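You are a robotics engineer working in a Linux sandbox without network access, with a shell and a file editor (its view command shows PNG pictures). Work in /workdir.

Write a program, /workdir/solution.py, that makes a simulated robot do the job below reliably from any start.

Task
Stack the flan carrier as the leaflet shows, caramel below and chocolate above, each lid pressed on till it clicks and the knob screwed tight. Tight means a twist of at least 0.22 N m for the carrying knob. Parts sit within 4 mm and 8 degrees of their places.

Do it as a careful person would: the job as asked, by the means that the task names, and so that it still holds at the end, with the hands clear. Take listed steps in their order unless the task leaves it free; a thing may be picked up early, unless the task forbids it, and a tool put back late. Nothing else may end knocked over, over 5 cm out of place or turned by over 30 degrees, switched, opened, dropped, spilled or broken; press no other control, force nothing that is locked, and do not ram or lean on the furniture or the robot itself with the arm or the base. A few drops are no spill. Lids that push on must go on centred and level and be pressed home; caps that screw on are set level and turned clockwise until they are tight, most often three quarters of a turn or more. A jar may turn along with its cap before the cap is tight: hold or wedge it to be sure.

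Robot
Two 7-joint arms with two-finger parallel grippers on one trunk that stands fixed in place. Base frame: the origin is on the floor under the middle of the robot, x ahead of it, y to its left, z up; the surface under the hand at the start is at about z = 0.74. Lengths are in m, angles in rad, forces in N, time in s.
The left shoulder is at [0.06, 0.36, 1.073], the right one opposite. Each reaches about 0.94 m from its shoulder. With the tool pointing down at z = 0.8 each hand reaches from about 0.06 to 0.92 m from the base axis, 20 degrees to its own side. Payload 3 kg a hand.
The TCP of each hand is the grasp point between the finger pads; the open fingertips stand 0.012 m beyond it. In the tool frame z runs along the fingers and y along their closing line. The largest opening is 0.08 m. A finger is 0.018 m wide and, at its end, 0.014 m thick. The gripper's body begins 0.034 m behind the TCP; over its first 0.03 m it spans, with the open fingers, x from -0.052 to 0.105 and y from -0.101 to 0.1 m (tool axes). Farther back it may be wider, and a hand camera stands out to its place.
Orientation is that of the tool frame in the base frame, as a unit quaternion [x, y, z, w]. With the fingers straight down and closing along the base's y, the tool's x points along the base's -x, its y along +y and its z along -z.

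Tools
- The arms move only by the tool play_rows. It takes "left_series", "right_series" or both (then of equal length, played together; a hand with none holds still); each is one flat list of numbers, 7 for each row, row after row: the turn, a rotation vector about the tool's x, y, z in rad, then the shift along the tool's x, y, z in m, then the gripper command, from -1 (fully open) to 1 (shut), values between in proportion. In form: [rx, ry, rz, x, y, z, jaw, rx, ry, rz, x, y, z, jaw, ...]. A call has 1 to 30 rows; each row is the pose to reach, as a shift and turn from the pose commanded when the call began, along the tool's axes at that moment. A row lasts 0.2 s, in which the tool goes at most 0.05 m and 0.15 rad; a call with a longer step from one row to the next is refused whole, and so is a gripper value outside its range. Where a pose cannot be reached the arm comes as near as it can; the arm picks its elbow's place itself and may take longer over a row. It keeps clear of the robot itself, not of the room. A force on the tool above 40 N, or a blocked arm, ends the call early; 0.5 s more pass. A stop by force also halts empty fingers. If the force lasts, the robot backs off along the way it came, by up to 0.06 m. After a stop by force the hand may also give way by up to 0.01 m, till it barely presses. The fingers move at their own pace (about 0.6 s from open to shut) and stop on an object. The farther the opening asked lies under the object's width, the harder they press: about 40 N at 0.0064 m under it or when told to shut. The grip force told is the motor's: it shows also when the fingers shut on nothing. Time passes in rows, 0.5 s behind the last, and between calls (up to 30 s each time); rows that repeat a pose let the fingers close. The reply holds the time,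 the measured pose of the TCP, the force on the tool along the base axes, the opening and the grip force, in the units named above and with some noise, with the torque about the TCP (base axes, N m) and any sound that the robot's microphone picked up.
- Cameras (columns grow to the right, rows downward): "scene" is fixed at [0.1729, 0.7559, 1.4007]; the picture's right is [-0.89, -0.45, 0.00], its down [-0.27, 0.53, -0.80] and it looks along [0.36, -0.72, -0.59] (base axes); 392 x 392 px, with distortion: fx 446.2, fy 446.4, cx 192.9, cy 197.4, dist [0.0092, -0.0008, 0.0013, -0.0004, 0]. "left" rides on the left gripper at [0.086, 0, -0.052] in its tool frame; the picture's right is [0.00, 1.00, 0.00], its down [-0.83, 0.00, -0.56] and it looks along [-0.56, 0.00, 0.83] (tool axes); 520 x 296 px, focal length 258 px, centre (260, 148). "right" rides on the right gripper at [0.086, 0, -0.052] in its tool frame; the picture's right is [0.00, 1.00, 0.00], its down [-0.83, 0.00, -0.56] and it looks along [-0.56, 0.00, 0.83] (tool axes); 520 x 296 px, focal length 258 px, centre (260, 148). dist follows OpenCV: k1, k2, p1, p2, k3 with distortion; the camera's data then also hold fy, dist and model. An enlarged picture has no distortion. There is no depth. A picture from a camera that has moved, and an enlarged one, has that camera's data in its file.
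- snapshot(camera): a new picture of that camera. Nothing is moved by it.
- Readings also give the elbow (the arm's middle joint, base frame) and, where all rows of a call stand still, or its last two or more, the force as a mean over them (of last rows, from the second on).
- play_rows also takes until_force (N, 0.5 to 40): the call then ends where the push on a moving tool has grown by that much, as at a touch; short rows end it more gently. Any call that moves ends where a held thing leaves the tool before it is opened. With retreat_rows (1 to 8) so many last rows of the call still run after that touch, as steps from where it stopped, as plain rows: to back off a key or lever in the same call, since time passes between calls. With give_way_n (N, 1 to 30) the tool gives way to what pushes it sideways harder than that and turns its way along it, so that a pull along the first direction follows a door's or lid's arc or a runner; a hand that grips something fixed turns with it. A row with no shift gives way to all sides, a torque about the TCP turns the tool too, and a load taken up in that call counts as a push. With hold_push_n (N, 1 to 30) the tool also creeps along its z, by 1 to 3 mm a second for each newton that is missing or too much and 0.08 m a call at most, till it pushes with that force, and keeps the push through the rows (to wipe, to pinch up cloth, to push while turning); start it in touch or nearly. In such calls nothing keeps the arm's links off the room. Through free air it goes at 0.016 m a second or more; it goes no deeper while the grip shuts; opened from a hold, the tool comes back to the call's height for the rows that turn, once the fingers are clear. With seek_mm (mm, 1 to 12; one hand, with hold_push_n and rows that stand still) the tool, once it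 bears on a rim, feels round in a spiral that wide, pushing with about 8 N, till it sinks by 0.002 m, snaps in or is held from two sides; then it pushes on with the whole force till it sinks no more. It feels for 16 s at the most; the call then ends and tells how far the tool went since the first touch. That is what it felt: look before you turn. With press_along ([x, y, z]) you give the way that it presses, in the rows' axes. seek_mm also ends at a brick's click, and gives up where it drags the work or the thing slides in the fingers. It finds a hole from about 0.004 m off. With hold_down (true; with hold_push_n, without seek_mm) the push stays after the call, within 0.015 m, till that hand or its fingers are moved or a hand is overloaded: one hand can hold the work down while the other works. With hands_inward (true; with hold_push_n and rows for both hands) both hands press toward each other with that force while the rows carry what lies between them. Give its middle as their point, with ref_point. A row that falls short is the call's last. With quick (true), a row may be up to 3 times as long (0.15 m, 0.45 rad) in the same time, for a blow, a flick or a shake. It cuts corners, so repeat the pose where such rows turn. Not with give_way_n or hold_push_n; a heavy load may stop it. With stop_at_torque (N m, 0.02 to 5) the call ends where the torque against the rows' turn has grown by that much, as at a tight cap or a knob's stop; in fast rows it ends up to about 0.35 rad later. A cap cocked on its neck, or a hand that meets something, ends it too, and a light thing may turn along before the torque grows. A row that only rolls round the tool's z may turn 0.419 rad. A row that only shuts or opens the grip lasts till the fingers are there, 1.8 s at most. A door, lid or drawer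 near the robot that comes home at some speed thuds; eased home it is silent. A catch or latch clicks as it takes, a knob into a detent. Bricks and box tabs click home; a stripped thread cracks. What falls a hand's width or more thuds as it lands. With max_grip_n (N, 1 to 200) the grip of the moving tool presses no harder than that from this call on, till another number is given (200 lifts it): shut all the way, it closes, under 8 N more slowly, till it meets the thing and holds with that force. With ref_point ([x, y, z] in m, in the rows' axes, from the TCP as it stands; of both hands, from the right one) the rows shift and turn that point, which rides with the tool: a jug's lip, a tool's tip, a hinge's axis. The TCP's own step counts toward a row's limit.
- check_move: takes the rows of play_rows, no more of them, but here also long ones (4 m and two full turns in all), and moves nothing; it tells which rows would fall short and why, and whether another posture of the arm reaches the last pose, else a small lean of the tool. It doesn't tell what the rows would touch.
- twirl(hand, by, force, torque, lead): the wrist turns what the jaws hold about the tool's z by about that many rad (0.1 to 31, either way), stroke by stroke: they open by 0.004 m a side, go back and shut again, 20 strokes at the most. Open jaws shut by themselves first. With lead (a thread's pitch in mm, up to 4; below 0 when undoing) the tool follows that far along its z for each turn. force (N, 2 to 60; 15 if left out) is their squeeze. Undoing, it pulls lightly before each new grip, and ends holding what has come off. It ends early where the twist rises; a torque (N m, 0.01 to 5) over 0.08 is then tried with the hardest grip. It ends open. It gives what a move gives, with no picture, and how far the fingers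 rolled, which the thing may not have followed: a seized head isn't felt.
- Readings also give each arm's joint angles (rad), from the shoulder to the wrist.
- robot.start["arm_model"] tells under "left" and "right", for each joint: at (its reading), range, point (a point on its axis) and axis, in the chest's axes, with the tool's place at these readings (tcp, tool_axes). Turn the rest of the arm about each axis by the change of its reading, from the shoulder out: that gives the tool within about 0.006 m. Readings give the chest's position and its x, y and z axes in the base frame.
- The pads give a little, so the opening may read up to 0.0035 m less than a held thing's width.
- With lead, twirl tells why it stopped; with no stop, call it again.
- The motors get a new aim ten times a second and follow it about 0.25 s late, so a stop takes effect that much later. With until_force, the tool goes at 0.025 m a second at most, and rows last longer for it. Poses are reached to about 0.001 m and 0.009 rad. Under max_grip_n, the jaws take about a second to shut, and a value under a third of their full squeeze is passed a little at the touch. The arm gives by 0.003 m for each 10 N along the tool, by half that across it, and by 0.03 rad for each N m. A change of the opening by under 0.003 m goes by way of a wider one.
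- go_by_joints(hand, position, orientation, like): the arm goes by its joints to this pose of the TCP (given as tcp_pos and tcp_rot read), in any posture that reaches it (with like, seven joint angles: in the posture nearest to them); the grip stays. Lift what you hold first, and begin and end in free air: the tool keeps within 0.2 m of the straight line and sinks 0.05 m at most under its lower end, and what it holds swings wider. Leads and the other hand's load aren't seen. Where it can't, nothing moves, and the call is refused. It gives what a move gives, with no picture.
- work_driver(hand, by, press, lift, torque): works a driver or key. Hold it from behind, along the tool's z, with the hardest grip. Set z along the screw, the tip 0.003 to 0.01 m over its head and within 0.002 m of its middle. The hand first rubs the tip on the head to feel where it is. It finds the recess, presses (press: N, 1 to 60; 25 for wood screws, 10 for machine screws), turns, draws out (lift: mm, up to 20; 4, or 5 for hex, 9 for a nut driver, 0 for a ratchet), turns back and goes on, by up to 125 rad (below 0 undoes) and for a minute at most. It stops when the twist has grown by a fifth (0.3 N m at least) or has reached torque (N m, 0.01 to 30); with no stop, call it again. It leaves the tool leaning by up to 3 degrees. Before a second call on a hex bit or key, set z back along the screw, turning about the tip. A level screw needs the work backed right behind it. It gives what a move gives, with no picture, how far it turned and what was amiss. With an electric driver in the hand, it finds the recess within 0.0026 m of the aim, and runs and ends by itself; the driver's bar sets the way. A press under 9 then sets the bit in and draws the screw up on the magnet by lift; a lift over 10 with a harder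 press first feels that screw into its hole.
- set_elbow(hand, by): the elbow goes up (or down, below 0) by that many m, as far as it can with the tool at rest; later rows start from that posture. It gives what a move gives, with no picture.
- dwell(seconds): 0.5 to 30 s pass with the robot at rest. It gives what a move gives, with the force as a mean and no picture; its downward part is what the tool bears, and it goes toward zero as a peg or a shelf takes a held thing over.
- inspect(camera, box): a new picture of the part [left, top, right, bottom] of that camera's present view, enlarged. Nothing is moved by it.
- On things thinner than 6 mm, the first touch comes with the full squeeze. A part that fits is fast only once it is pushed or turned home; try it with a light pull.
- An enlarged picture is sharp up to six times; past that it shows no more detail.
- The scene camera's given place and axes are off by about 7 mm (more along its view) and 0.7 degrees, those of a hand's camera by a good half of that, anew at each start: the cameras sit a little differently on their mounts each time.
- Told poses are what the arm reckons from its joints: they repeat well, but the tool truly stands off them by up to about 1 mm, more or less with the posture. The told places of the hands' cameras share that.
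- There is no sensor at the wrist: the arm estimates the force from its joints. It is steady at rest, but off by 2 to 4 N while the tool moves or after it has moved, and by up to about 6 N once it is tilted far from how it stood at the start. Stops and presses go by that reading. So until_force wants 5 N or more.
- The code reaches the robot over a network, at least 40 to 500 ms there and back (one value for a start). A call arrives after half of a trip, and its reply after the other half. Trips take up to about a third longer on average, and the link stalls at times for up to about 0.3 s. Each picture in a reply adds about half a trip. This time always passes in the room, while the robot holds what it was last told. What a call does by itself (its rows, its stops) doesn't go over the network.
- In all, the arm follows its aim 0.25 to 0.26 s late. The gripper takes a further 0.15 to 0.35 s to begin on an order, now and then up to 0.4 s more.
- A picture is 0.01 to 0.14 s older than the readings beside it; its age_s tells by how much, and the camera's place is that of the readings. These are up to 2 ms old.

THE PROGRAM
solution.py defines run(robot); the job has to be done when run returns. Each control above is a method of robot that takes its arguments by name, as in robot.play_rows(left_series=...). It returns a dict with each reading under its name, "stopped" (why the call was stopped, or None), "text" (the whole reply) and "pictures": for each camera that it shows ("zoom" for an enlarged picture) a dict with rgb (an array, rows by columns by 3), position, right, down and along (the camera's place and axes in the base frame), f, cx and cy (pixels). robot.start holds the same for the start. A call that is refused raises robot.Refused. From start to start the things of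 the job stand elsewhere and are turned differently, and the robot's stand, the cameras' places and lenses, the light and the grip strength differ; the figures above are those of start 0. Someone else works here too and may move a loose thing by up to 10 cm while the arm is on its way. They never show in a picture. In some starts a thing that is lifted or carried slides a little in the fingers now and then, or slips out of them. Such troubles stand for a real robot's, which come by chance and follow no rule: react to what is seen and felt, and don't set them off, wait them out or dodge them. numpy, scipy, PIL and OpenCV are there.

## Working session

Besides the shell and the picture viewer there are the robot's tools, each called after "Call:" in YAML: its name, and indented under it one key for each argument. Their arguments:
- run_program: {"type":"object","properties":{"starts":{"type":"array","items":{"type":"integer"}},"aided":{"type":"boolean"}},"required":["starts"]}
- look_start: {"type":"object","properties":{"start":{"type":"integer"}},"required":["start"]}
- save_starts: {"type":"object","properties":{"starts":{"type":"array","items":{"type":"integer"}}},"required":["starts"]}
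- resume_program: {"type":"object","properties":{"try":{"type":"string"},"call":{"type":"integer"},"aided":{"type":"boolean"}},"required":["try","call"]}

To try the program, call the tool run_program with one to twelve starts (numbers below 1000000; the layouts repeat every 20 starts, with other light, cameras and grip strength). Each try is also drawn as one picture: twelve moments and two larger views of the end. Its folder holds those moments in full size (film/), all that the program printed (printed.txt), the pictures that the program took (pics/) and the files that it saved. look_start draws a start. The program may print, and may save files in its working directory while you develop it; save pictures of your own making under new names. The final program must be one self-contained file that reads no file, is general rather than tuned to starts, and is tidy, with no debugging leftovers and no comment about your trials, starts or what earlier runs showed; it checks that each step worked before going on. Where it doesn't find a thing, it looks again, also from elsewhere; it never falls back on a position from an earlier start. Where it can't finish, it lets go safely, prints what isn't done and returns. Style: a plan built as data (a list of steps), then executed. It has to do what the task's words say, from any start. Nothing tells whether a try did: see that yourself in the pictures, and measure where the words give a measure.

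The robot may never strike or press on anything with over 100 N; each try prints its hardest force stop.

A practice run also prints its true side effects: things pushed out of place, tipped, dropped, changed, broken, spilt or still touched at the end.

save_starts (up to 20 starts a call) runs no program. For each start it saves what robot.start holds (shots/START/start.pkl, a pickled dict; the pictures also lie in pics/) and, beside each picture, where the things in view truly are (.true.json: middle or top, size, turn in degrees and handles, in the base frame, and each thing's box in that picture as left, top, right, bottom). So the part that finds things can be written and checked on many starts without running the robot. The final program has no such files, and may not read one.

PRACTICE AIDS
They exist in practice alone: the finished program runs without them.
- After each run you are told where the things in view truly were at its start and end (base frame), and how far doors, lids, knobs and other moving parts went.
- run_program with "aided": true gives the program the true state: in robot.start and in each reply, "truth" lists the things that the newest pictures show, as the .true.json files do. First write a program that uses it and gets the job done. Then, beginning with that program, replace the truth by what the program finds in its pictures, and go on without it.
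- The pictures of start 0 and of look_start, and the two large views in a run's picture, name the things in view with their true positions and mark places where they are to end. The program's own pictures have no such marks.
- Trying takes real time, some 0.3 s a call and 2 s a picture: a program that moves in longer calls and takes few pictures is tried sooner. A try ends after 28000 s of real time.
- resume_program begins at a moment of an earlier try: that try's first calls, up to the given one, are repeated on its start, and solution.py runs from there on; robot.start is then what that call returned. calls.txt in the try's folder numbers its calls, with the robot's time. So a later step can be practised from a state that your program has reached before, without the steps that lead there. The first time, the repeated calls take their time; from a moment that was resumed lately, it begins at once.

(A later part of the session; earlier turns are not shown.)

```bash
cd /workdir && cat src/b_vision.py
```

```text
# ---------------------------------------------------------------- pictures

# Per colour: hue range, least saturation, brightness range (1 is the table's), and
# the mix of red, green and blue that falls off across the part's outline.
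COLOURS = {
    "red": ((-40, 18), 0.3, (0.47, 9), (1, -1, 0)),
    "caramel": ((22, 39), 0.5, (0.45, 9), (1, 0, -1)),
    "yellow": ((36, 60), 0.36, (0.45, 9), (0.5, 0.5, -1)),
    "green": ((75, 195), 0.2, (0.2, 9), (-0.5, 1, -0.5)),
    "blue": ((205, 250), 0.3, (0.2, 1.45), (-0.7, -0.3, 1)),
    "chocolate": ((-45, 30), 0.17, (0, 0.6), (-0.2, -0.4, -0.4)),
    "black": ((-60, 300), 0.0, (0, 0.55), (-0.33, -0.33, -0.33)),
}
DARK = ("chocolate", "black")


class Lens:
    """What has been learnt about one hand camera: its colour cast and its mounting."""

    def __init__(self):
        self.white = None
        self.shift = np.zeros(3)
        self.twist = np.zeros(3)

    def balance(self, pictures):
        """Takes the commonest light colour, the table's, as white."""
        pixels = np.concatenate([p["rgb"][40:200:4, 120:400:4].reshape(-1, 3) for p in pictures])
        light = pixels.mean(1)
        low, high = np.percentile(light, (50, 90))
        self.white = np.median(pixels[(light >= low) & (light <= high)], 0)


def camera_of(picture):
    """The camera's place, and its axes as rows, as the robot tells them."""
    axes = np.array([picture["right"], picture["down"], picture["along"]], float)
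    return np.array(picture["position"], float), Rotation.from_matrix(axes).as_matrix()


class View:
    """One picture with its camera and the fingers that stand in it."""

    def __init__(self, picture, lens, fingers=()):
        self.lens, self.fingers = lens, fingers
        self.rgb = (picture["rgb"] / lens.white).astype(np.float32)
        self.height, self.width = self.rgb.shape[:2]
        self.told_eye, self.told_axes = camera_of(picture)
        self.f = float(picture["f"])
        self.centre = np.array([picture["cx"], picture["cy"]], float) - 0.5
        self.masks = {}
        self.remount()

    def remount(self):
        self.eye = self.told_eye + self.lens.shift @ self.told_axes
        self.axes = turn(self.lens.twist) @ self.told_axes

    def project(self, points):
        local = (points - self.eye) @ self.axes.T
        return self.centre + self.f * local[..., :2] / np.maximum(local[..., 2:], 1e-3)

    def rays(self, pixels):
        flat = (pixels - self.centre) / self.f
        return np.concatenate([flat, np.ones_like(flat[..., :1])], -1) @ self.axes

    def on_level(self, pixel, z):
        ray = self.rays(np.asarray(pixel, float))
        return self.eye + ray * (z - self.eye[2]) / min(ray[2], -1e-3)

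    def scale(self, point):
        """Pixels per metre at a point."""
        return self.f / max((point - self.eye) @ self.axes[2], 0.02)

    def inside(self, pixels, border=2):
        return ((pixels >= border) & (pixels < [self.width - border, self.height - border])).all(-1)

    def sample(self, image, pixels):
        return cv2.remap(image, pixels.astype(np.float32), None, cv2.INTER_LINEAR,
                         borderMode=cv2.BORDER_REPLICATE)

    @cached_property
    def hsv(self):
        """Hue, saturation and brightness, with shadows wider than a part evened out."""
        hue, saturation, value = cv2.split(
            cv2.cvtColor(cv2.GaussianBlur(self.rgb, (0, 0), 0.7), cv2.COLOR_RGB2HSV))
        size = int(np.clip(0.085 * self.scale(self.on_level(self.centre, TABLE + 0.06)), 45, 181))
        shade = cv2.morphologyEx(value, cv2.MORPH_CLOSE, np.ones((size, size)))
        return (hue + 60) % 360 - 60, saturation, value / cv2.blur(shade, (15, 15)).clip(0.6, 1.0)

    def mask(self, colour):
        if colour not in self.masks:
            hue, saturation, value = self.hsv
            hues, least, values, _ = COLOURS[colour]
            found = ((hue >= hues[0]) & (hue <= hues[1]) & (saturation >= least)
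                     & (value >= values[0]) & (value <= values[1]))
            if colour == "black":
                found &= saturation * value < 0.14
            self.masks[colour] = found.astype(np.float32)
        return self.masks[colour]


# ---------------------------------------------------------------- fitting outlines

def solids(kind, whole=False):
    """A part's bodies as (centre, outer radius, inner radius, bottom, top).

    A cup is known by its flan alone; whole asks for the steel round it too.
    """
    if whole and kind.drums is CUP_DRUMS:
        return [(np.zeros(3), kind.radius, 0.0, 0.0, kind.height)]
    bodies = [(np.zeros(3), r, 0.0, low, high) for r, low, high in kind.drums]
    if kind is RACK:
        bodies += [(centre, *RING) for centre in circle(RING_OFFSET, 3)]
    return bodies


def hits(part, eye, rays, limit=1e3, whole=False):
    """Which rays from the eye meet the part within limit times their length."""
    start, rays = (eye - part.pos) @ part.rot, rays @ part.rot
    fall = np.where(np.abs(rays[:, 2]) < 1e-6, 1e-6, rays[:, 2])
    met = np.zeros(len(rays), bool)
    for centre, outer, inner, low, high in solids(part.kind, whole):
        enter, leave = np.sort([(z - start[2]) / fall for z in (low, high)], 0).clip(0, limit)
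        a, b = [(start - centre)[:2] + rays[:, :2] * t[:, None] for t in (enter, leave)]
        share = np.clip(-(a * (b - a)).sum(1) / (((b - a) ** 2).sum(1) + 1e-12), 0, 1)
        nearest = np.linalg.norm(a + (b - a) * share[:, None], axis=1)
        farthest = np.maximum(np.linalg.norm(a, axis=1), np.linalg.norm(b, axis=1))
        met |= (enter < leave) & (nearest < outer) & (farthest > inner)
    return met


def outline(part, view, others=()):
    """The points of a part's silhouette that nothing hides, their pixels and outward normals."""
    eye = (view.eye - part.pos) @ part.rot
    points, outward, along = [], [], []
    for centre, outer, inner, low, high in solids(part.kind):
        to_eye = eye - centre
        bearing = math.atan2(to_eye[1], to_eye[0])
        half = math.acos(min(1.0, outer / max(math.hypot(*to_eye[:2]), 1e-6)))
        angles = np.linspace(-math.pi, math.pi, int(24 + outer * 1200), endpoint=False)
        radial = np.stack([np.cos(bearing + angles), np.sin(bearing + angles), 0 * angles], 1)
        rims = [(outer, 1, np.where(np.abs(angles) < half, low, high))]
        if inner:
            rims.append((inner, -1, np.where(np.abs(angles) < half, high, low)))
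        for radius, sign, z in rims:
            points.append(centre + radius * radial + np.outer(z, UP))
            outward.append(sign * radial)
            along.append(np.cross(UP, radial))
        z = np.arange(low + 0.0015, high - 0.001, 0.002)
        for side in (-half, half) if half > 0.3 else ():
            points.append(centre + outer * heading(bearing + side) + np.outer(z, UP))
            outward.append(np.tile(heading(bearing + side), (len(z), 1)))
            along.append(np.tile(UP, (len(z), 1)))
    points, outward, along = (np.concatenate(v) @ part.rot.T for v in (points, outward, along))
    points += part.pos
    pixels = view.project(points)
    tangent, out = [view.project(points + 1e-4 * d) - pixels for d in (along, outward)]
    normals = tangent[:, ::-1] * [1, -1] / (np.linalg.norm(tangent, axis=1)[:, None] + 1e-12)
    normals *= np.sign((normals * out).sum(1))[:, None]
    keep = view.inside(pixels)
    beside = view.rays(pixels + normals * 0.0008 * view.scale(part.pos))
    single = part.kind is BASE or len(solids(part.kind)) == 1
    for body in view.fingers if single else (part, *view.fingers):
        keep &= ~hits(body, view.eye, beside)
    for other in others:
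        if other.kind is not part.kind or np.linalg.norm(other.pos - part.pos) > 0.02:
            keep &= ~hits(other, view.eye, points - view.eye, 0.99, True)
    return points[keep], pixels[keep], normals[keep]


def find_edges(view, colour, pixels, normals, reach):
    """Per outline point, how far along its normal the edge lies, and whether there is one."""
    steps = np.arange(-reach - 2, reach + 2.01, 0.5)
    across = normals[:, ::-1] * [1, -1]
    lines = pixels[:, None] + steps[None, :, None] * normals[:, None]
    left, middle, right = (view.sample(view.rgb, lines + k * across[:, None]) for k in (-1, 0, 1))
    profile = (left + middle + right) / 3
    if colour not in ("steel", *DARK):
        profile /= profile.mean(2, keepdims=True) * 0.8 + 0.2
    slope = ndimage.gaussian_filter1d(profile, 1.6, axis=1, order=1) * 2
    favour = np.exp(-0.5 * (steps / reach) ** 2) * (np.abs(steps) <= reach)
    if colour == "steel":
        crossing = ndimage.gaussian_filter1d(left - right, 1.6, axis=1)
        strength = np.linalg.norm(slope, axis=2) - np.linalg.norm(crossing, axis=2)
        least = 0.015
    else:
        strength, least = -slope @ np.array(COLOURS[colour][3]), 0.02
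        favour = favour * (0.15 + view.sample(view.mask(colour), lines - 2 * normals[:, None]))
    found = np.argmax(strength * favour, 1).clip(1, len(steps) - 2)
    rows = np.arange(len(found))
    for _ in range(3):
        rise = strength[rows, found + 1] - strength[rows, found - 1]
        peak = strength[rows, found] >= np.maximum(strength[rows, found + 1], strength[rows, found - 1])
        found = np.where(peak, found, found + np.sign(rise).astype(int)).clip(1, len(steps) - 2)
    inner, top, outer = (strength[rows, found + k] for k in (-1, 0, 1))
    offset = steps[found] + 0.25 * (inner - outer) / np.minimum(inner - 2 * top + outer, -1e-9)
    return offset, (top > least) & (top >= inner) & (top >= outer)


def fit(part, views, freedom="xy", reaches=(0.006, 0.003, 0.0012), riders=(), others=()):
    """Moves a part till its outline lies on the edges in the views.

    freedom names what may change: shifts x, y, z and turns a, b, c about those axes.
    Riders move with the part and are fitted too; others only hide it. The outline
    may swell or shrink a little, as blur and light make it seem to.
    Edges are sought within each reach in turn. The score is the share of the outline
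    that edges confirm to within half the last reach.
    """
    free = ["xyzabc".index(letter) for letter in freedom]
    first = part
    for reach in reaches:
        group = [part] + [rider.follow(first, part) for rider in riders]
        found, total = [], 0
        for view in views:
            for member in group:
                points, pixels, normals = outline(member, view, [*group, *others])
                if len(points):
                    scale = view.scale(member.middle)
                    offset, good = find_edges(view, member.kind.colour, pixels, normals,
                                              max(reach * scale, 3.0))
                    edges = pixels + offset[:, None] * normals
                    found.append((view, points[good] - part.pos, edges[good], normals[good],
                                  max(reaches[-1] / 4 * scale, 0.5)))
                    total += len(points)
        if sum(len(entry[1]) for entry in found) < 8:
            return replace(part, score=0.0)

        def motion(values):
            change = np.zeros(6)
            change[free] = values[1:]
            return part.pos + change[:3] / 1000, turn(change[3:] / 30)

        def misses(values):
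            pos, rot = motion(values)
            swell = 1.5 * math.tanh(values[0])
            return np.concatenate([np.full(6, values[0] / 2)] + [
                ((view.project(pos + points @ rot.T) - edges) * normals).sum(1) / noise + swell
                for view, points, edges, normals, noise in found])

        result = least_squares(misses, np.zeros(1 + len(free)), loss="cauchy",
                               f_scale=max(1.0, reach * 500), max_nfev=15, ftol=1e-4)
        pos, rot = motion(result.x)
        part = Part(part.kind, pos, rot @ part.rot, np.sum(np.abs(result.fun[6:]) < 2) / total)
    return part


def coverage(part, view, others=()):
    """The share of the part's unhidden silhouette that shows its colour, and that area."""
    _, pixels, _ = outline(part, view)
    if len(pixels) < 8:
        return 0.0, 0.0
    low, high = pixels.min(0), pixels.max(0)
    grid = np.stack(np.meshgrid(*np.linspace(low, high, 40).T), -1)
    rays = view.rays(grid.reshape(-1, 2)) * view.f / view.scale(part.middle)
    within = hits(part, view.eye, rays)
    for other in (*others, *view.fingers):
        within &= ~hits(other, view.eye, rays, 0.9, True)
    if not within.any():
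        return 0.0, 0.0
    shown = view.sample(view.mask(part.kind.colour), grid).ravel()[within].mean()
    return shown, within.mean() * np.prod(high - low)


def convincing(part, view, others=()):
    """Whether outline and colour together bear out a fitted part."""
    shown = coverage(part, view, others)[0]
    log("   seen", part, f"cover {shown:.2f}")  #D
    return min(part.score, shown) > 0.3 and part.score + shown > 1.1


def peaks(votes, count=4):
    """The indices of the highest summits of a map."""
    summits = votes == ndimage.maximum_filter(votes, 7)
    return [tuple(index) for index in np.argwhere(summits)[np.argsort(-votes[summits])[:count]]]


def level_grid(centre, span, cell):
    steps = np.arange(-span, span + cell / 2, cell)
    x, y = np.meshgrid(steps, steps)
    return centre + np.stack([x, y, 0 * x], -1)


def rack_matches(rack, view, riders=(), span=0.0):
    """Poses within span of a rack in which it and its riders lie best on their colours."""
    grid = level_grid(rack.pos, span, 0.005)
    turns = [spin(rad(angle)) for angle in range(0, 360 if riders else 120, 4)]
    votes = np.zeros((len(turns), *grid.shape[:2]))
    for part in (rack, *riders):
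        marks = np.concatenate([centre + circle(outer - 0.0025, 16) + high * UP
                                for centre, outer, _, _, high in solids(part.kind)])
        marks = part.pos - rack.pos + marks @ part.rot.T
        mask = cv2.GaussianBlur(view.mask(part.kind.colour), (0, 0), 0.003 * view.scale(part.pos))
        for vote, rot in zip(votes, turns):
            pixels = view.project(grid.reshape(-1, 1, 3) + marks @ rot.T)
            vote += view.sample(mask, pixels).sum(1).reshape(vote.shape)
    return [Part(RACK, grid[index], turns[votes.argmax(0)[index]] @ rack.rot)
            for index in peaks(votes.max(0))]


def detect(view, kind, z=TABLE):
    """All parts of one kind that stand upright at height z in a view."""
    found = []
    count, _, stats, centres = cv2.connectedComponentsWithStats(
        (view.mask(kind.colour) > 0).astype(np.uint8))
    for label in range(1, count):
        area = stats[label, cv2.CC_STAT_AREA]
        if area < 20:
            continue
        part = Part(kind, np.zeros(3))
        part.pos = at_height(view.on_level(centres[label], z + part.middle[2]), z)
        if gap(part.pos, view.eye) > 0.8:
            continue
        rough = area / view.scale(part.pos) ** 2 / (kind.radius * (kind.radius + kind.height / 2))
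        if not (0.1 if kind is RACK else 0.5) < rough < 6:
            continue
        if kind is RACK:
            part = rack_matches(part, view)[0]
        if not 0.5 < area / (coverage(part, view)[1] + 1) < 1.8:
            continue
        part = fit(part, [view], "xyc" if kind is RACK else "xy")
        shown, expected = coverage(part, view)
        part.score *= shown * min(1.0, 1.25 * expected / area)
        if part.score > 0.4 and view.inside(view.project(part.middle), 6):
            found.append(part)
    return found


def plate_map(view, grid):
    """How well a circle of the base plate's size fits round each point of a level grid."""
    cell = gap(grid[0, 0], grid[0, 1])
    pixels = view.project(grid)
    image = cv2.GaussianBlur(view.sample(view.rgb, pixels), (0, 0), 0.8)
    slope = cv2.Sobel(image, cv2.CV_32F, 1, 0) + 1j * cv2.Sobel(image, cv2.CV_32F, 0, 1)
    square = (slope ** 2).sum(2)
    square *= view.inside(pixels, 4) / (np.abs(square) + 0.05)
    span = np.arange(-int(BASE.radius / cell) - 3, int(BASE.radius / cell) + 4) * cell
    offset = span[None] + 1j * span[:, None]
    ring = np.exp(-0.5 * ((np.abs(offset) - BASE.radius) / cell) ** 2)
    ring = ring / ring.sum() * np.exp(2j * np.angle(offset))
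    return sum(cv2.filter2D(np.float32(a), -1, np.float32(b), borderType=cv2.BORDER_CONSTANT)
               for a, b in ((square.real, ring.real), (square.imag, ring.imag)))


def plate_matches(views, around, span):
    """The likeliest places of the bare base within span of a point."""
    grid = level_grid(at_height(around, TABLE + 0.008), span + BASE.radius, 0.0025)
    votes = sum(np.maximum(plate_map(view, grid), 0) ** 2 for view in views)
    return [Part(BASE, at_height(grid[index], TABLE)) for index in peaks(ndimage.gaussian_filter(votes, 1))]


# ---------------------------------------------------------------- parts that have fallen

def evidence(view, colour, known):
    """Per pixel, how much it speaks for (1) or against (-1) one more part of a colour."""
    pixels = np.stack(np.meshgrid(np.arange(0, view.width, 2), np.arange(0, view.height, 2)), -1)
    rays = view.rays(pixels.reshape(-1, 2))

    def covered(parts):
        met = sum((hits(part, view.eye, rays, whole=True) for part in parts), np.zeros(len(rays)))
        met = cv2.dilate(met.reshape(pixels.shape[:2]), np.ones((3, 3)))
        return cv2.resize(met, (view.width, view.height)) > 0

    known = [*known, *view.fingers]
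    alike = DARK if colour in DARK else (colour,)
    shown = view.mask(colour) > 0
    worth = np.where(shown, 1, np.where(covered(known), -0.3, -1))
    return np.float32(worth * ~(shown & covered(part for part in known if part.kind.colour in alike)))


def suspects(kind, around, views, worths):
    """The points round a place on which the evidence of most views meets, low ones first."""
    level = level_grid(at_height(around, TABLE), 0.2, 0.004)
    grid = np.stack([level + z * UP for z in np.arange(0.002, 0.17, 0.004)])
    votes = np.zeros(grid.shape[:3])
    for view, worth in zip(views, worths):
        pixels = view.project(grid.reshape(-1, len(level), 3))
        votes += (view.sample(worth, pixels).clip(0) * view.inside(pixels)).reshape(votes.shape)
    votes = ndimage.gaussian_filter(votes ** 3, max(2, kind.height / 0.016), mode="constant")
    votes *= 1 - 2 * np.abs(grid[..., 2] - TABLE - 0.025)
    return [grid[index] for index in peaks(votes, 20)
            if votes[index] > 0.2 and sum(view.inside(view.project(grid[index]), 10) for view in views) > 1]


def underside(part):
    """The height of a part's lowest point over the table."""
    return min((part.pos + part.rot @ centre)[2] + z * part.axis[2] - outer * math.sin(part.tilt)
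               for centre, outer, _, *ends in solids(part.kind, True) for z in ends) - TABLE


def pose_at(kind, point, views, worths):
    """The pose of any tilt, near a point, in which a part best covers the evidence for it.

    No part sinks into the table, and a toppled one lies on it or on the base plate.
    """
    size = math.hypot(kind.radius, kind.height / 2)
    square = level_grid(np.zeros(3), 1.4 * size, size / (25 if kind is RACK else 14))[..., :2]
    windows = []
    for view, worth in zip(views, worths):
        pixels = view.project(point) + square * view.scale(point)
        values = (view.sample(worth, pixels) * view.inside(pixels)).ravel()
        windows.append((view.eye, view.rays(pixels.reshape(-1, 2)), values.clip(0), (-values).clip(0)))

    def posed(values):
        part = Part(kind, point + values[:3] * size, Rotation.from_euler("ZYZ", values[3:]).as_matrix())
        part.pos = 2 * part.pos - part.middle
        low = underside(part)
        part.pos[2] += np.clip(low, 0, 0.008 if part.toppled else 1) - low
        common, total = 0.0, 1.0
        for eye, rays, pro, contra in windows:
            facing = kind.drums is not CUP_DRUMS or (eye - part.middle) @ part.axis > 0
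            met = hits(part, eye, rays) & facing
            common, total = common + pro[met].sum(), total + pro.sum() + contra[met].sum()
        return replace(part, score=common / total + 0.02 * part.toppled)

    ranges = [(0, 49), (51, 90), (90, 160)][:1 if kind is RACK else 2 if len(kind.drums) == 1 else 3]
    return best(posed(differential_evolution(
        lambda values: -posed(values).score, [(-0.5, 0.5)] * 3 + [(0, 8), np.radians(tilts), (0, 3)],
        maxiter=50, popsize=8, tol=0.005, polish=False, seed=0).x) for tilts in ranges)


# ---------------------------------------------------------------- the survey

def gather(views, kinds):
    """Joins the sightings of all views into parts; returns each with its sightings."""
    groups = []
    for view in views:
        for kind in kinds:
            for part in detect(view, kind):
                for group in groups:
                    if group[0][1].kind is kind and gap(group[0][1].pos, part.pos) < 0.02:
                        group.append((view, part))
                        break
                else:
                    groups.append([(view, part)])
    joined = []
    for group in groups:
        centre = np.median([part.pos for _, part in group], 0)
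        group = [(view, part) for view, part in group if gap(part.pos, centre) < 0.014]
        if group:
            weight = sum(part.score ** 3 for _, part in group)
            joined.append((replace(best(part for _, part in group), pos=centre, score=weight), group))
    joined.sort(key=lambda entry: -entry[0].score)
    kept = []
    for part, group in joined:
        if all(gap(part.pos, other.pos) > 0.03 for other, _ in kept):
            kept.append((part, group))
    return kept


def calibrate(lenses, sightings):
    """Finds how the cameras sit on their mounts from parts seen in several views."""
    sightings = [group for group in sightings if len(group) > 2]
    views = list({id(view): view for group in sightings for view, _ in group}.values())
    for _ in range(2):
        seen = [(views.index(view), n, part.middle[2], *view.project(part.middle))
                for n, group in enumerate(sightings) for view, part in group]
        seen = np.array(seen)
        which, spot = seen[:, 0].astype(int), seen[:, 1].astype(int)

        def misses(values):
            for lens, mount in zip(lenses, values[:6 * len(lenses)].reshape(-1, 6)):
                lens.shift, lens.twist = mount[:3] / 1000, mount[3:] / 500
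            points = np.c_[values[6 * len(lenses):].reshape(-1, 2)[spot] / 1000, seen[:, 2]]
            result = np.zeros((len(seen), 2))
            for n, view in enumerate(views):
                view.remount()
                result[which == n] = view.project(points[which == n]) - seen[which == n, 3:]
            return np.r_[result.ravel() / 0.5, values[:6 * len(lenses)] / 8]

        first = np.concatenate([np.r_[lens.shift * 1000, lens.twist * 500] for lens in lenses]
                               + [np.median([p.pos[:2] for _, p in group], 0) * 1000
                                  for group in sightings])
        misses(least_squares(misses, first, loss="soft_l1", max_nfev=40).x)
        spots = [np.median([view.on_level(pixel, z) for view, z, pixel in
                            ((views[int(r[0])], r[2], r[3:]) for r in seen[spot == n])], 0)
                 for n in range(len(sightings))]
        sightings = [[(view, fit(Part(part.kind, at_height(centre, TABLE), part.rot), [view],
                                 "xyc" if part.kind is RACK else "xy", (0.004, 0.0015)))
                      for view, part in group] for centre, group in zip(spots, sightings)]


def stereo(first, second):
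    """Points of whatever two views from side by side both show."""
    if (second.eye - first.eye) @ first.axes[0] < 0:
        first, second = second, first
    baseline = np.linalg.norm(second.eye - first.eye)
    right = (second.eye - first.eye) / baseline
    down = np.cross(first.axes[2], right)
    u, v = np.meshgrid(np.arange(-128, first.width + 128), np.arange(first.height))
    flat = (np.stack([u, v], -1) - first.centre) / first.f
    rays = flat @ [right, down] + np.cross(right, down)
    pixels = [view.project(view.eye + rays) for view in (first, second)]
    one, two = [(view.sample(view.rgb, grid) * 150).clip(0, 255).astype(np.uint8)
                for view, grid in zip((first, second), pixels)]
    matcher = cv2.StereoSGBM_create(0, 128, 5, 600, 2400, 1, 0, 12, 60, 1)
    shift = matcher.compute(one, two) / 16
    back = matcher.compute(cv2.flip(two, 1), cv2.flip(one, 1))[:, ::-1] / 16
    match = (u + 128 - np.rint(shift).astype(int)).clip(0, u.shape[1] - 1)
    slope = cv2.Sobel(cv2.GaussianBlur(np.float32(one), (0, 0), 1), cv2.CV_32F, 1, 0)
    good = ((shift > 12) & (np.abs(back[v, match] - shift) < 1)
            & (np.linalg.norm(slope, axis=2) > 20)
            & first.inside(pixels[0], 4) & second.inside(pixels[1][v, match], 4))
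    return first.eye + rays[good] * (first.f * baseline / shift[good])[:, None]


def standing(points, cell=0.008):
    """Thins stereo points to one per cell, keeping only what rises from the table."""
    corner = np.array([0.1, -1.0, TABLE + 0.022])
    counts, _ = np.histogramdd((points - corner) / cell,
                               [np.arange(n + 1) for n in (140, 250, 42)])
    filled = counts >= 3
    labels, _ = ndimage.label(ndimage.binary_dilation(filled, iterations=2))
    return corner + (np.argwhere(filled & np.isin(labels, labels[:, :, :3])) + 0.5) * cell


def without_specks(cloud, least=25):
    """The points of a cloud that belong to clusters of some size."""
    tree = cKDTree(cloud)
    _, labels = connected_components(tree.sparse_distance_matrix(tree, 0.0145))
    return cloud[np.bincount(labels)[labels] >= least]
```

```bash
cd /workdir && cat src/c_arm.py src/d_scene.py
```

```text
# ---------------------------------------------------------------- the arms

@dataclass(frozen=True, eq=False)
class Pose:
    """A place of the TCP. At yaw 0 the camera is on the robot's side; tilt is about the closing line."""
    pos: np.ndarray
    yaw: float = 0.0
    tilt: float = 0.0

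    @cached_property
    def rot(self):
        return spin(self.yaw) @ turn([0.0, self.tilt, 0.0]) @ DOWN

    def at(self, z):
        return replace(self, pos=at_height(self.pos, z))

    def raised(self, by):
        return self.at(self.pos[2] + by)

    def backed(self, by):
        return replace(self, pos=self.pos - by * self.rot[:, 2])

    def swung(self, centre, angle):
        return Pose(centre + spin(angle) @ (self.pos - centre), self.yaw + angle, self.tilt)

    @property
    def lowest(self):
        """The height of the hand's lowest corner over the table, leaving out the fingers."""
        return self.pos[2] + (CORNERS @ self.rot[2]).min() - TABLE

    def toward(self, goal, step, swing=0.12):
        """Even steps from here to a goal."""
        shift, yaw, tilt = goal.pos - self.pos, goal.yaw - self.yaw, goal.tilt - self.tilt
        count = math.ceil(max(np.linalg.norm(shift) / step, math.hypot(yaw, tilt) / swing, 1))
        return [Pose(self.pos + shift * share, self.yaw + yaw * share, self.tilt + tilt * share)
                for share in np.arange(1, count + 1) / count]


# The hand as boxes in its own axes: body, bracket, camera and wrist.
HAND = (((-0.024, -0.102, -0.1), (0.024, 0.102, -0.034)),
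        ((-0.053, -0.018, -0.09), (0.0, 0.018, -0.044)),
        ((0.0, -0.023, -0.1), (0.107, 0.023, -0.038)),
        ((-0.06, -0.06, -0.28), (0.06, 0.06, -0.1)))
CORNERS = np.array([corner for box in HAND for corner in product(*zip(*box))])


def clearance(poses, points, opening, load=None):
    """The least distance of the hand, with its load, from the points and the table in any of the poses."""
    boxes = [*HAND, ((-0.011, -opening / 2 - 0.024, -0.034), (0.011, opening / 2 + 0.024, -0.008)),
             ((-0.009, -opening / 2 - 0.014, -0.008), (0.009, opening / 2 + 0.014, 0.012))]
    if load:
        boxes.append(((-load.radius, -load.radius, 0.0), (load.radius, load.radius, load.grip_height)))
    least = 0.05
    for pose in poses:
        least = min(least, pose.lowest)
        local = (points[(np.abs(points - pose.pos)[:, :2] < 0.3).all(1)] - pose.pos) @ pose.rot
        for low, high in boxes if len(local) else ():
            outside = np.maximum(low - local, local - high)
            depth = np.minimum(outside.max(1), 0)
            least = min(least, (np.linalg.norm(outside.clip(0), axis=1) + depth).min())
    return least


class Arm:
    """One arm with its gripper and camera.

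    held is the gripped part where it now is, lean the tilt of the hand that makes it upright.
    """

    def __init__(self, robot, side):
        self.robot, self.side = robot, side
        self.sign = 1 if side == "left" else -1
        self.shoulder = np.add(robot.start["chest position"], [0.06, 0.36 * self.sign, 0.0])
        self.lens = Lens()
        self.jaw = -1.0
        self.held = None
        self.lean = 0.0
        self.heard = ""
        self.read(robot.start)
        eye, axes = camera_of(robot.start["pictures"][side])
        self.mount = axes @ (self.pos - eye), axes @ self.rot

    def place(self, pos, rot):
        if self.held:
            self.held = self.held.follow(Part(FINGER, self.pos, self.rot), Part(FINGER, pos, rot))
        self.pos, self.rot = pos, rot

    def read(self, reply):
        self.place(np.array(reply[self.side + "_tcp_pos"], float),
                   Rotation.from_quat(reply[self.side + "_tcp_rot"]).as_matrix())
        self.force = np.array(reply[self.side + "_contact_force"], float)  #D
        self.joints = reply[self.side + "_joint angles"]
        self.twist = reply[self.side + "_torque"][2]
        self.width = reply[self.side + "_gripper_width"]
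        self.heard += "".join(line for line in reply["text"].splitlines() if line.startswith("heard"))
        trace(self, reply)  #D
        return reply

    def azimuth(self, point):
        return math.atan2(point[1] - self.shoulder[1], point[0] - self.shoulder[0])

    def unwound(self, yaw, point):
        """The yaw counted as the wrist, whose range is lopsided, has to take it."""
        middle = self.azimuth(point) - self.sign * rad(45)
        return middle + wrap(yaw - middle)

    @property
    def pose(self):
        yaw = self.unwound(math.atan2(-self.rot[0, 1], self.rot[1, 1]), self.pos)
        return Pose(self.pos, yaw, math.asin(-self.rot[:, 2] @ heading(yaw)))

    def reaches(self, pose):
        axis = pose.rot[:, 2]
        wrist = pose.pos - 0.207 * axis - self.shoulder
        stretch = math.hypot(wrist @ axis, np.linalg.norm(np.cross(wrist, axis)) - 0.088)
        azimuth = self.azimuth(pose.pos)
        twist = pose.yaw - azimuth + self.sign * rad(45)
        return 0.235 < stretch < 0.708 and abs(twist) < rad(152) and axis @ heading(azimuth) > -0.48

    def pose_for(self, point, yaw):
        """The pose, at a yaw, that puts the underside of the held part at a point."""
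        pose = Pose(point, yaw, self.lean)
        return replace(pose, pos=point - pose.rot @ self.rot.T @ (self.held.pos - self.pos))

    def play(self, poses, **options):
        """Plays one row for each pose; a row that would be too long goes as far as it may."""
        rows, row = [], np.zeros(6)
        for pose in poses:
            step = np.r_[Rotation.from_matrix(self.rot.T @ pose.rot).as_rotvec(),
                         self.rot.T @ (pose.pos - self.pos)] - row
            row = row + step / max(1, np.linalg.norm(step[:3]) / 0.145, np.linalg.norm(step[3:]) / 0.048)
            rows += [*row, self.jaw]
        return self.play_rows(rows, **options)

    def play_rows(self, rows, **options):
        reply = self.read(self.robot.play_rows(
            **{self.side + "_series": [float(value) for value in rows]}, **options))
        if self.held and self.width < self.held.kind.grip_width - 0.007:
            lost = self.held
            log("SLIP", self.side, lost, self.pos, reply["stopped"])  #D
            self.let_go(lost.kind.grip_width + 0.012 - self.width)
            raise Astray(lost, "slipped out of the fingers")
        return reply

    def stay(self, rows=1, **options):
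        return self.play_rows([0, 0, 0, 0, 0, 0, self.jaw] * rows, **options)

    def move(self, *goals, step=0.04, rest=1, **options):
        """Goes through the goals in straight lines and rests for some rows; returns the last reply."""
        route = [self.pose]
        for goal in goals:
            route += route[-1].toward(goal, step)
        route = route[1:] + route[-1:] * rest
        for first in range(0, len(route), 25):
            reply = self.play(route[first:first + 25], **options)
            if reply["stopped"]:
                break
        return reply

    def go(self, *goals):
        """Moves through free air, and checks that the hand has arrived."""
        stopped = self.move(*goals, rest=2)["stopped"]
        if not stopped and np.linalg.norm(self.pos - goals[-1].pos) > 0.01:
            self.move(self.pose.at(max(self.pos[2], goals[-1].pos[2])), goals[-1], rest=2)
        if np.linalg.norm(self.pos - goals[-1].pos) > 0.01:
            raise FellShort(f"the {self.side} hand did not get where it was sent")

    @property
    def clicked(self):
        return self.heard.rfind("snap") > self.heard.rfind("pop")

    @property
    def elbow_is_out(self):
        """An elbow that has drifted sideways winds the shoulder up to its stop."""
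        return abs(self.joints[2]) > 0.6

    def raise_elbow(self):
        log("elbow", self.side, self.joints)  #D
        self.read(self.robot.set_elbow(hand=self.side, by=0.3))

    def settle(self, goal):
        """Works off what a move has left over."""
        for share in (0.9, 0.7, 0.7):
            if gap(self.pos, goal.pos) < 0.0004:
                break
            self.move(replace(goal, pos=self.pos + share * (goal.pos - self.pos)), step=0.003)

    def feel(self, *goals, step=0.005, expected=0.0):
        """Moves slowly through the goals, or to a touch; tells whether it touched.

        A stop farther than expected from the end counts as a touch only if it repeats.
        """
        for _ in range(5):
            before = self.pos
            if not self.move(*goals, step=step, until_force=6)["stopped"]:
                return False
            goals = goals[-1:]
            if (np.linalg.norm(self.pos - before) < 0.003
                    or np.linalg.norm(self.pos - goals[0].pos) < expected):
                break
            self.move(self.pose.raised(0.001))
        return True

    def set_opening(self, width):
        self.jaw = float(np.clip(1 - width / 0.04, -1, 1))

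    def dwell(self, seconds):
        self.read(self.robot.dwell(seconds=seconds))

    def shut(self, **options):
        self.set_opening(0)
        self.stay(2, **options)

    def let_go(self, margin=0.012):
        self.held = None
        self.set_opening(self.width + margin)
        self.stay(2)

    def snapshot(self):
        """A picture, and where the fingers stand in it. The camera's place also tells the hand's."""
        picture = traced(self.robot.snapshot(camera=self.side))["pictures"][self.side]
        eye, axes = camera_of(picture)
        self.place(eye + self.mount[0] @ axes, axes.T @ self.mount[1])
        upright = self.rot @ DOWN
        fingers = [Part(FINGER, self.pos + self.rot @ [0, y * (self.width / 2 + 0.007), 0.013], upright)
                   for y in (-1, 1)]
        return picture, self.lens, fingers

    def look(self):
        return View(*self.snapshot())

# ---------------------------------------------------------------- the stack

@dataclass(frozen=True)
class Step:
    """One step of the leaflet: what is done with which part, and where.

    The place is a height over the table, with the rack and ring it belongs to.
    drop is how far above it the part is let go at the least. The job goes on after a
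    failed step only if that is not vital.
    """
    action: str
    kind: Kind
    height: float
    tier: Optional[int] = None
    ring: Optional[int] = None
    drop: float = 0.001
    vital: bool = True


@dataclass(frozen=True, eq=False)
class Stack:
    """The base, the steps that have put parts on it, and how its two racks are turned."""
    base: Part
    yaws: tuple
    steps: tuple = ()

    def plus(self, step):
        return replace(self, steps=(*self.steps, step))

    def turned(self, tier, yaw):
        return replace(self, yaws=(*self.yaws[:tier], wrap(yaw), *self.yaws[tier + 1:]))

    def under(self, rack, tier):
        """The stack moved and turned so that one of its racks is the given one."""
        return replace(self.turned(tier, rack.yaw), base=Part(BASE, at_height(rack.pos, TABLE)))

    def place_of(self, step):
        yaw = self.yaws[step.tier or 0]
        pos = at_height(self.base.pos, TABLE + step.height)
        if step.ring is not None:
            pos += RING_OFFSET * heading(yaw + step.ring * TAU / 3)
        return Part(step.kind, pos, spin(yaw))

    @cached_property
    def parts(self):
        return [self.base, *map(self.place_of, self.steps)]

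    @property
    def top_tier(self):
        return max((step.tier for step in self.steps if step.tier is not None), default=None)

    def showing(self, tier):
        """A rack and what shows on it: its lids, and the cups that have none yet."""
        uppermost = {step.ring: step for step in self.steps if step.tier == tier}
        return [self.place_of(step) for step in uppermost.values()]

    def fit_tier(self, tier, view, others=(), freedom="xyc"):
        """One rack, with what it carries, as a view shows it."""
        rack, *riders = self.showing(tier)
        return fit(rack, [view], freedom, (0.008, 0.005, 0.003), riders, [*others, *self.parts])

    def measured(self, view, others=(), span=0.0):
        """The stack as a view shows it within span of its place, or None. The top rack may have spun."""
        tier = self.top_tier
        if tier is None:
            guesses = [self.base, *(plate_matches([view], self.base.pos, span) if span else ())]
            base = best(fit(guess, [view], others=[*others, *self.parts]) for guess in guesses)
            log("base", base, self.base)  #D
            return replace(self, base=base) if base.score > 0.5 else None
        known, *riders = self.showing(tier)
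        even = len(riders) % 3 == 0 and len({rider.kind for rider in riders}) < 2
        rack = best(self.under(replace(guess, rot=spin(guess.yaw + third * TAU / 3)), tier)
                    .fit_tier(tier, view, others)
                    for guess in (known, *rack_matches(known, view, riders, span))
                    for third in range(1 if even else 3))
        stack = self.under(rack, tier)
        base = best(fit(guess, [view], others=[*others, *stack.parts]) for guess in (self.base, stack.base))
        log("tier", tier, rack, known, base, self.base)  #D
        if rack.score < 0.5 or base.score < 0.3 or gap(base.pos, rack.pos) > 0.005:
            return None
        return replace(stack, base=base)

    def found(self, view, others=()):
        """Like measured, but searches round about too: someone may have moved the base."""
        return self.measured(view, others) or self.measured(view, others, 0.15)

    def with_lower_rack(self, view):
        """The stack with its lower rack measured by what shows of it under the upper one."""
        rack = best(self.turned(0, self.yaws[0] + rad(angle)).fit_tier(0, view, freedom="c")
                    for angle in (0, 15, -15, 30, -30, 45, -45, 60))
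        log("lower", rack, self.showing(0)[0])  #D
        return self.turned(0, rack.yaw) if rack.score > 0.5 else self

    def shows(self, step, view):
        """Whether a view shows a step's part at its place, and all others in its rack at theirs."""
        in_ring = step.ring is not None
        for place in self.showing(step.tier)[1:] if in_ring else [self.place_of(step)]:
            others = [part for part in self.parts if np.linalg.norm(part.pos - place.pos) > 0.001]
            seen = fit(place, [view], "xy" if in_ring else "z", (0.005, 0.003), others=others)
            if not convincing(seen, view, others) or np.linalg.norm(seen.pos - place.pos) > 0.006:
                return False
        return True


# ---------------------------------------------------------------- the table

# Survey stations as (x, y, tilt). Each gives two pictures from side by side.
STATIONS = {"left": ((0.42, 0.42, 12), (0.42, 0.06, 12), (0.62, 0.06, -8), (0.62, 0.42, -8)),
            "right": ((0.42, -0.2, 12), (0.62, -0.2, -8))}
# Viewpoints on the stack as (turn of the hand, way back from the rod, height over the top rack).
OVERLOOKS = ((0, 0.035, 0.19), (50, 0.035, 0.19), (-50, 0.035, 0.19),
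             (0, 0.07, 0.3), (70, 0.07, 0.3), (-70, 0.07, 0.3))
SURVEY_HEIGHT = 1.12
HOVER = TABLE + 0.14
# The tilts between which a hand can set a part down.
LEANS = (rad(-28), rad(65))
KIT_SPREAD = 0.58
# The score of a part that has just been handled, and is to be taken before its likes.
SET_DOWN = 100.0


def surface(part):
    """Points on a part's upper rims, for keeping clear of it."""
    points = [centre + circle(outer, 16) + z * UP
              for centre, outer, _, low, high in solids(part.kind, True)
              for z in np.arange(high, low, -0.012)]
    return part.pos + np.concatenate(points) @ part.rot.T


def apart_from(part, cloud):
    """The points of a cloud that are not a part's own."""
    return cloud[(np.linalg.norm((cloud - part.middle)[:, :2], axis=1) > part.kind.radius + 0.018)
                 | (cloud[:, 2] > part.pos[2] + part.kind.height + 0.03)]


class Scene:
    """What is known of the table: loose parts, the stack, and other things."""

    def __init__(self, robot):
        self.arms = [Arm(robot, "left"), Arm(robot, "right")]
        self.loose = []
        self.phantoms = []
        self.stack = None
        self.cloud = np.zeros((0, 3))
        self.spots = []
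        self.centre = np.array([0.6, 0.1, TABLE])
        self.facing = math.pi

    # ------------------------------------------------------------ moving about

    def obstacles(self, without=None):
        parts = [*self.stack.parts, *self.loose] if self.stack else []
        cloud = apart_from(without, self.cloud) if without else self.cloud
        return np.concatenate([cloud] + [surface(part) for part in parts if part is not without])

    def nearest_arm(self, point):
        return min(self.arms, key=lambda arm: gap(arm.shoulder, point))

    def nearest_hand(self, point):
        return min(self.arms, key=lambda arm: gap(arm.pos, point))

    def park(self, arm):
        home = Pose(np.array([0.52, 0.56 * arm.sign, SURVEY_HEIGHT]))
        if np.linalg.norm(arm.pos - home.pos) > 0.03:
            self.cross(arm, home)

    def travel(self, arm, goal):
        """Takes a hand to a goal once the other one is out of the way; if it falls short, by way of home."""
        for other in self.arms:
            if other is not arm:
                self.park(other)
        try:
            self.cross(arm, goal)
        except FellShort:
            log("fell short", arm.joints)  #D
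            self.park(arm)
            self.cross(arm, goal)

    def cross(self, arm, goal):
        """Goes up, across and down, at the lowest height that is clear."""
        here, points = arm.pose, self.obstacles()
        load = arm.held.kind if arm.held else None
        for z in np.arange(HOVER, 1.2, 0.03):
            start, end = here.at(max(z, here.pos[2])), goal.at(max(z, goal.pos[2]))
            if clearance([start, *start.toward(end, 0.015)], points, 0.08, load) > 0.03:
                break
        else:
            start, end = here.at(SURVEY_HEIGHT), goal.at(SURVEY_HEIGHT)
        if arm.elbow_is_out:
            arm.move(start)
            arm.raise_elbow()
        arm.go(start, end, goal)

    def overlook(self, arm, raised=False):
        """Yields views of the whole stack from one side after another; raised skips the near ones."""
        yaw, top = arm.pose.yaw, TABLE + (0.09 if self.stack.top_tier else 0.028)
        for angle, back, up in OVERLOOKS[3 * raised:]:
            pose = Pose(at_height(self.stack.base.pos, top + up) - back * heading(yaw + rad(angle)),
                        yaw + rad(angle))
            if arm.reaches(pose):
                self.travel(arm, pose)
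                yield arm.look()

    def find_stack(self, arm):
        """Looks at the stack from above and measures it; returns the view that showed it."""
        for view in self.overlook(arm, raised=bool(arm.held)):
            stack = self.stack.found(view, [arm.held] if arm.held else [])
            if stack:
                self.stack = stack
                return view
        raise Trouble("the base was not found")

    # ------------------------------------------------------------ loose parts

    def survey(self):
        """Looks over the table with both hands, calibrates their cameras and maps it."""
        pairs, views = [], []
        for arm in self.arms:
            arm.go(arm.pose.at(SURVEY_HEIGHT))
        for arm in self.arms[::-1]:
            shots = []
            for x, y, tilt in STATIONS[arm.side]:
                for side in (0.035, -0.035):
                    self.travel(arm, Pose(np.array([x, y + side, SURVEY_HEIGHT]), 0.0, rad(tilt)))
                    shots.append(arm.snapshot())
            count = len(shots)
            for yaw, z in ((0, 0.99), (75, 0.93), (-75, 0.93)):
                self.travel(arm, Pose(np.array([0.48, 0.04 + 0.16 * arm.sign, z]), rad(yaw)))
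                shots.append(arm.snapshot())
            arm.lens.balance([shot[0] for shot in shots])
            own = [View(*shot) for shot in shots]
            pairs += zip(own[0:count:2], own[1:count:2])
            views += own
        calibrate([arm.lens for arm in self.arms], [group for _, group in gather(views, LOOSE)])
        base = best(fit(guess, views) for guess in plate_matches(views, self.centre, 0.35))
        self.centre = base.pos
        found = [part for part, _ in gather(views, LOOSE) if BASE.radius < gap(part.pos, base.pos) < KIT_SPREAD]
        for kind in LOOSE:
            self.loose += [part for part in found if part.kind is kind and part.score > 0.25][:kind.count]
        self.cloud = standing(np.concatenate([stereo(*pair) for pair in pairs]))
        for part in (base, *self.loose):
            self.cloud = apart_from(part, self.cloud)
        self.cloud = without_specks(self.cloud)
        self.face_leaflet(base)
        self.stack = Stack(base, (self.facing, self.facing))
        sure = [part.pos for part in self.loose if part.score > 0.8]
        self.spots = [(a + 2 * b) / 3 for a in sure for b in sure]
        report(self)  #D

    def face_leaflet(self, base):
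        """Takes the reader's side of the carrier from the plane of the leaflet behind it."""
        x, y, z = (self.cloud - base.pos).T
        plane = np.stack([np.ones_like(y), y, z], 1)
        within = (x > 0.1) & (x < 0.45) & (np.abs(y) < 0.17) & (z > 0.06)
        if within.sum() > 100:
            slope = least_squares(lambda k: plane[within] @ k - x[within], [0.2, 0.0, 0.5],
                                  loss="cauchy", f_scale=0.005).x[1]
            self.facing = math.pi - math.atan(slope)

    def notice(self, view, others=()):
        """Brings the list of loose parts up to date; returns those that the view shows."""
        hiding = [*self.stack.parts, *others, *view.fingers]
        seen = [part for kind in LOOSE for part in detect(view, kind)
                if gap(part.pos, self.centre) < KIT_SPREAD
                and not any(hits(other, view.eye, (part.middle - view.eye)[None], whole=True)[0]
                            for other in hiding)]
        seen = [part for part in seen
                if not any(other.score > part.score and overlap(other, part) for other in seen)
                and part.score > 0.15 * sum(other.kind is part.kind and overlap(other, part)
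                                            for other in self.phantoms) + 0.3]
        for part in seen:
            same = [other for other in self.loose if overlap(other, part)]
            if all(other.kind is part.kind or other.score < part.score for other in same):
                if not any(other.kind is part.kind for other in same): log("   new", part)  #D
                earlier = max((other.score for other in same if other.kind is part.kind), default=0)
                self.loose = [other for other in self.loose if other not in same]
                self.loose.append(replace(part, score=part.score + earlier))
        return seen

    def orbit(self, point):
        """Yields views of a place on the table from one side after another."""
        arm = self.nearest_arm(point)
        for angle in (0, -70, -140, 70, 140):
            yaw = arm.azimuth(point) + arm.sign * rad(angle)
            pose = Pose(at_height(point, 1.04) - 0.06 * heading(yaw), yaw)
            if arm.reaches(pose) and clearance([pose], self.obstacles(), 0.08) > 0.03:
                self.travel(arm, pose)
                yield arm.look()

    def search(self, kind, point):
        """Takes note of the parts round a place. Returns one of a kind that does not stand on the table, if any."""
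        if gap(point, self.stack.base.pos) < 0.3:
            self.find_stack(self.nearest_arm(self.stack.base.pos))
        views = list(self.orbit(point))
        known = [*self.stack.parts, *(part for part in self.loose if part.score > 0.8)]
        worths = [evidence(view, kind.colour, known) for view in views]
        spots = [spot for spot in suspects(kind, point, views, worths)
                 if not (np.linalg.norm(self.cloud - spot, axis=1) < 0.015).any()]
        parts = (pose_at(kind, spot, views, worths) for spot in spots[:3])
        parts = (part if part.toppled else fit(part, views, "zab" + level_freedom(kind), others=known)
                 for part in parts if part.score > 0.6)
        stray = next((part for part in parts if part.score > 0.5 and underside(part) > -0.005
                      and (part.tilt > rad(6) or underside(part) > 0.004)), None)
        log("search", len(views), point, np.array(spots[:3]), stray, stray and round(math.degrees(stray.tilt)))  #D
        if stray:
            self.loose = [part for part in self.loose if part in known or gap(part.pos, stray.middle) > 0.04]
        for view in views:
            self.notice(view, [stray] if stray else [])
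        return stray

    def ways_to_take(self, part):
        """The grips on a part that have room for the hand, as (room, arm, pose); leaning ones only at need."""
        points = self.obstacles(without=part)
        points = points[np.linalg.norm((points - part.pos)[:, :2], axis=1) < 0.25]
        ways = []
        for tilts in ((0,), (-10, 10, -20, 20, -28, 28)):
            ways += [(clearance([pose, *pose.toward(hovering(pose), 0.03)], points, opening_for(part)), arm, pose)
                     for arm in self.arms for pose in grips(arm, part, tilts)
                     if pose.lowest > 0.004 and clearance([hovering(pose)], points, 0.08) > 0.006]
            if part.tilt < rad(20) and any(room > 0.004 for room, _, _ in ways):
                break
        return [way for way in ways if way[0] > (-0.012 if part.score > 0.8 else 0)]

    def choose_grip(self, kind, placers, tried):
        """The part, arm and pose that promise the best grip on a kind of part, or None.

        placers are the arms that reach the part's place. Poses that were tried count for less.
        """
        def cost(way):
            part, room, arm, pose = way
            return (-min(room, 0.02) - 4 * min(room, 0.007) + 0.04 * abs(pose.tilt)
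                    + 0.002 * abs(pose.yaw - arm.azimuth(part.pos))
                    + 0.01 * gap(arm.shoulder, part.pos)
                    + 0.015 * (arm not in placers or pose.tilt != 0)
                    + 0.01 * sum(gap(old.pos, pose.pos) < 0.02 and abs(old.yaw - pose.yaw) < rad(35)
                                 for old in tried)
                    - 0.2 * min(part.score, 0.9) - 0.05 * (part.score >= SET_DOWN))

        ways = [(part, *way) for part in self.loose if part.kind is kind for way in self.ways_to_take(part)]
        if ways:
            part, _, arm, pose = min(ways, key=cost)
            return part, arm, pose
        return None

    def free_spot(self, arm, placers):
        """A pose that stands the hand's load on a free spot from which a placer can take it."""
        kind, points = arm.held.kind, self.obstacles()

        def merit(spot):
            room = np.linalg.norm((points - spot)[:, :2], axis=1).min() - kind.radius
            handy = any(0.38 < gap(placer.shoulder, spot) < 0.75 for placer in placers)
            return min(room, 0.03) - 0.03 * gap(spot, arm.pos) + 0.1 * handy - (room < 0.005)

        for spot in sorted(self.spots, key=merit, reverse=True):
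            for angle in sorted(range(-180, 181, 30), key=abs):
                pose = arm.pose_for(spot, arm.pose.yaw + rad(angle))
                pose = pose.raised(max(0, 0.009 - pose.lowest))
                if arm.reaches(pose) and clearance([pose.raised(by) for by in (0, 0.04, 0.08, 0.12)],
                                                   points, arm.width + 0.02) > 0.008:
                    return pose
        raise Trouble("there is no free spot on the table")


def overlap(a, b):
    return gap(a.pos, b.pos) < max(a.kind.radius, b.kind.radius, 0.02)


def hovering(pose):
    return pose.at(max(HOVER, pose.pos[2] + 0.08))


def level_freedom(kind):
    return "xyc" if kind is RACK else "xy"


def opening_for(part):
    return min(part.grip_width + 0.02, 0.08)


def grips(arm, part, tilts):
    """The poses, at some tilts in degrees, in which an arm can grip a part.

    The fingers close level and across the part's axis, and stay clear of its rim and the table.
    """
    point, (x, y, _) = part.grip_point, part.axis
    yaws = [arm.azimuth(point) + rad(angle) for angle in range(-180, 181, 30 if any(tilts) else 15)]
    if part.tilt > rad(20):
        yaws = [arm.unwound(math.atan2(y, x) + side, point) for side in (0, math.pi)]
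    poses = []
    for tilt, yaw in product(tilts, yaws):
        pose = Pose(point, yaw, rad(tilt))
        rim = 0 if part.toppled else np.abs(part.axis @ pose.rot) @ [0.009, 0.03, 0]
        poses.append(pose.at(max(point[2] + rim, TABLE + np.abs(pose.rot[2]) @ [0.009, 0, 0.0138])))
    return [pose for pose in poses if arm.reaches(pose) and arm.reaches(hovering(pose))]


def righting_lean(part, grip):
    """The tilt to which a hand has to go for a part, so gripped, to be upright."""
    return grip.tilt - math.atan2(part.axis @ heading(grip.yaw), part.axis[2])
```

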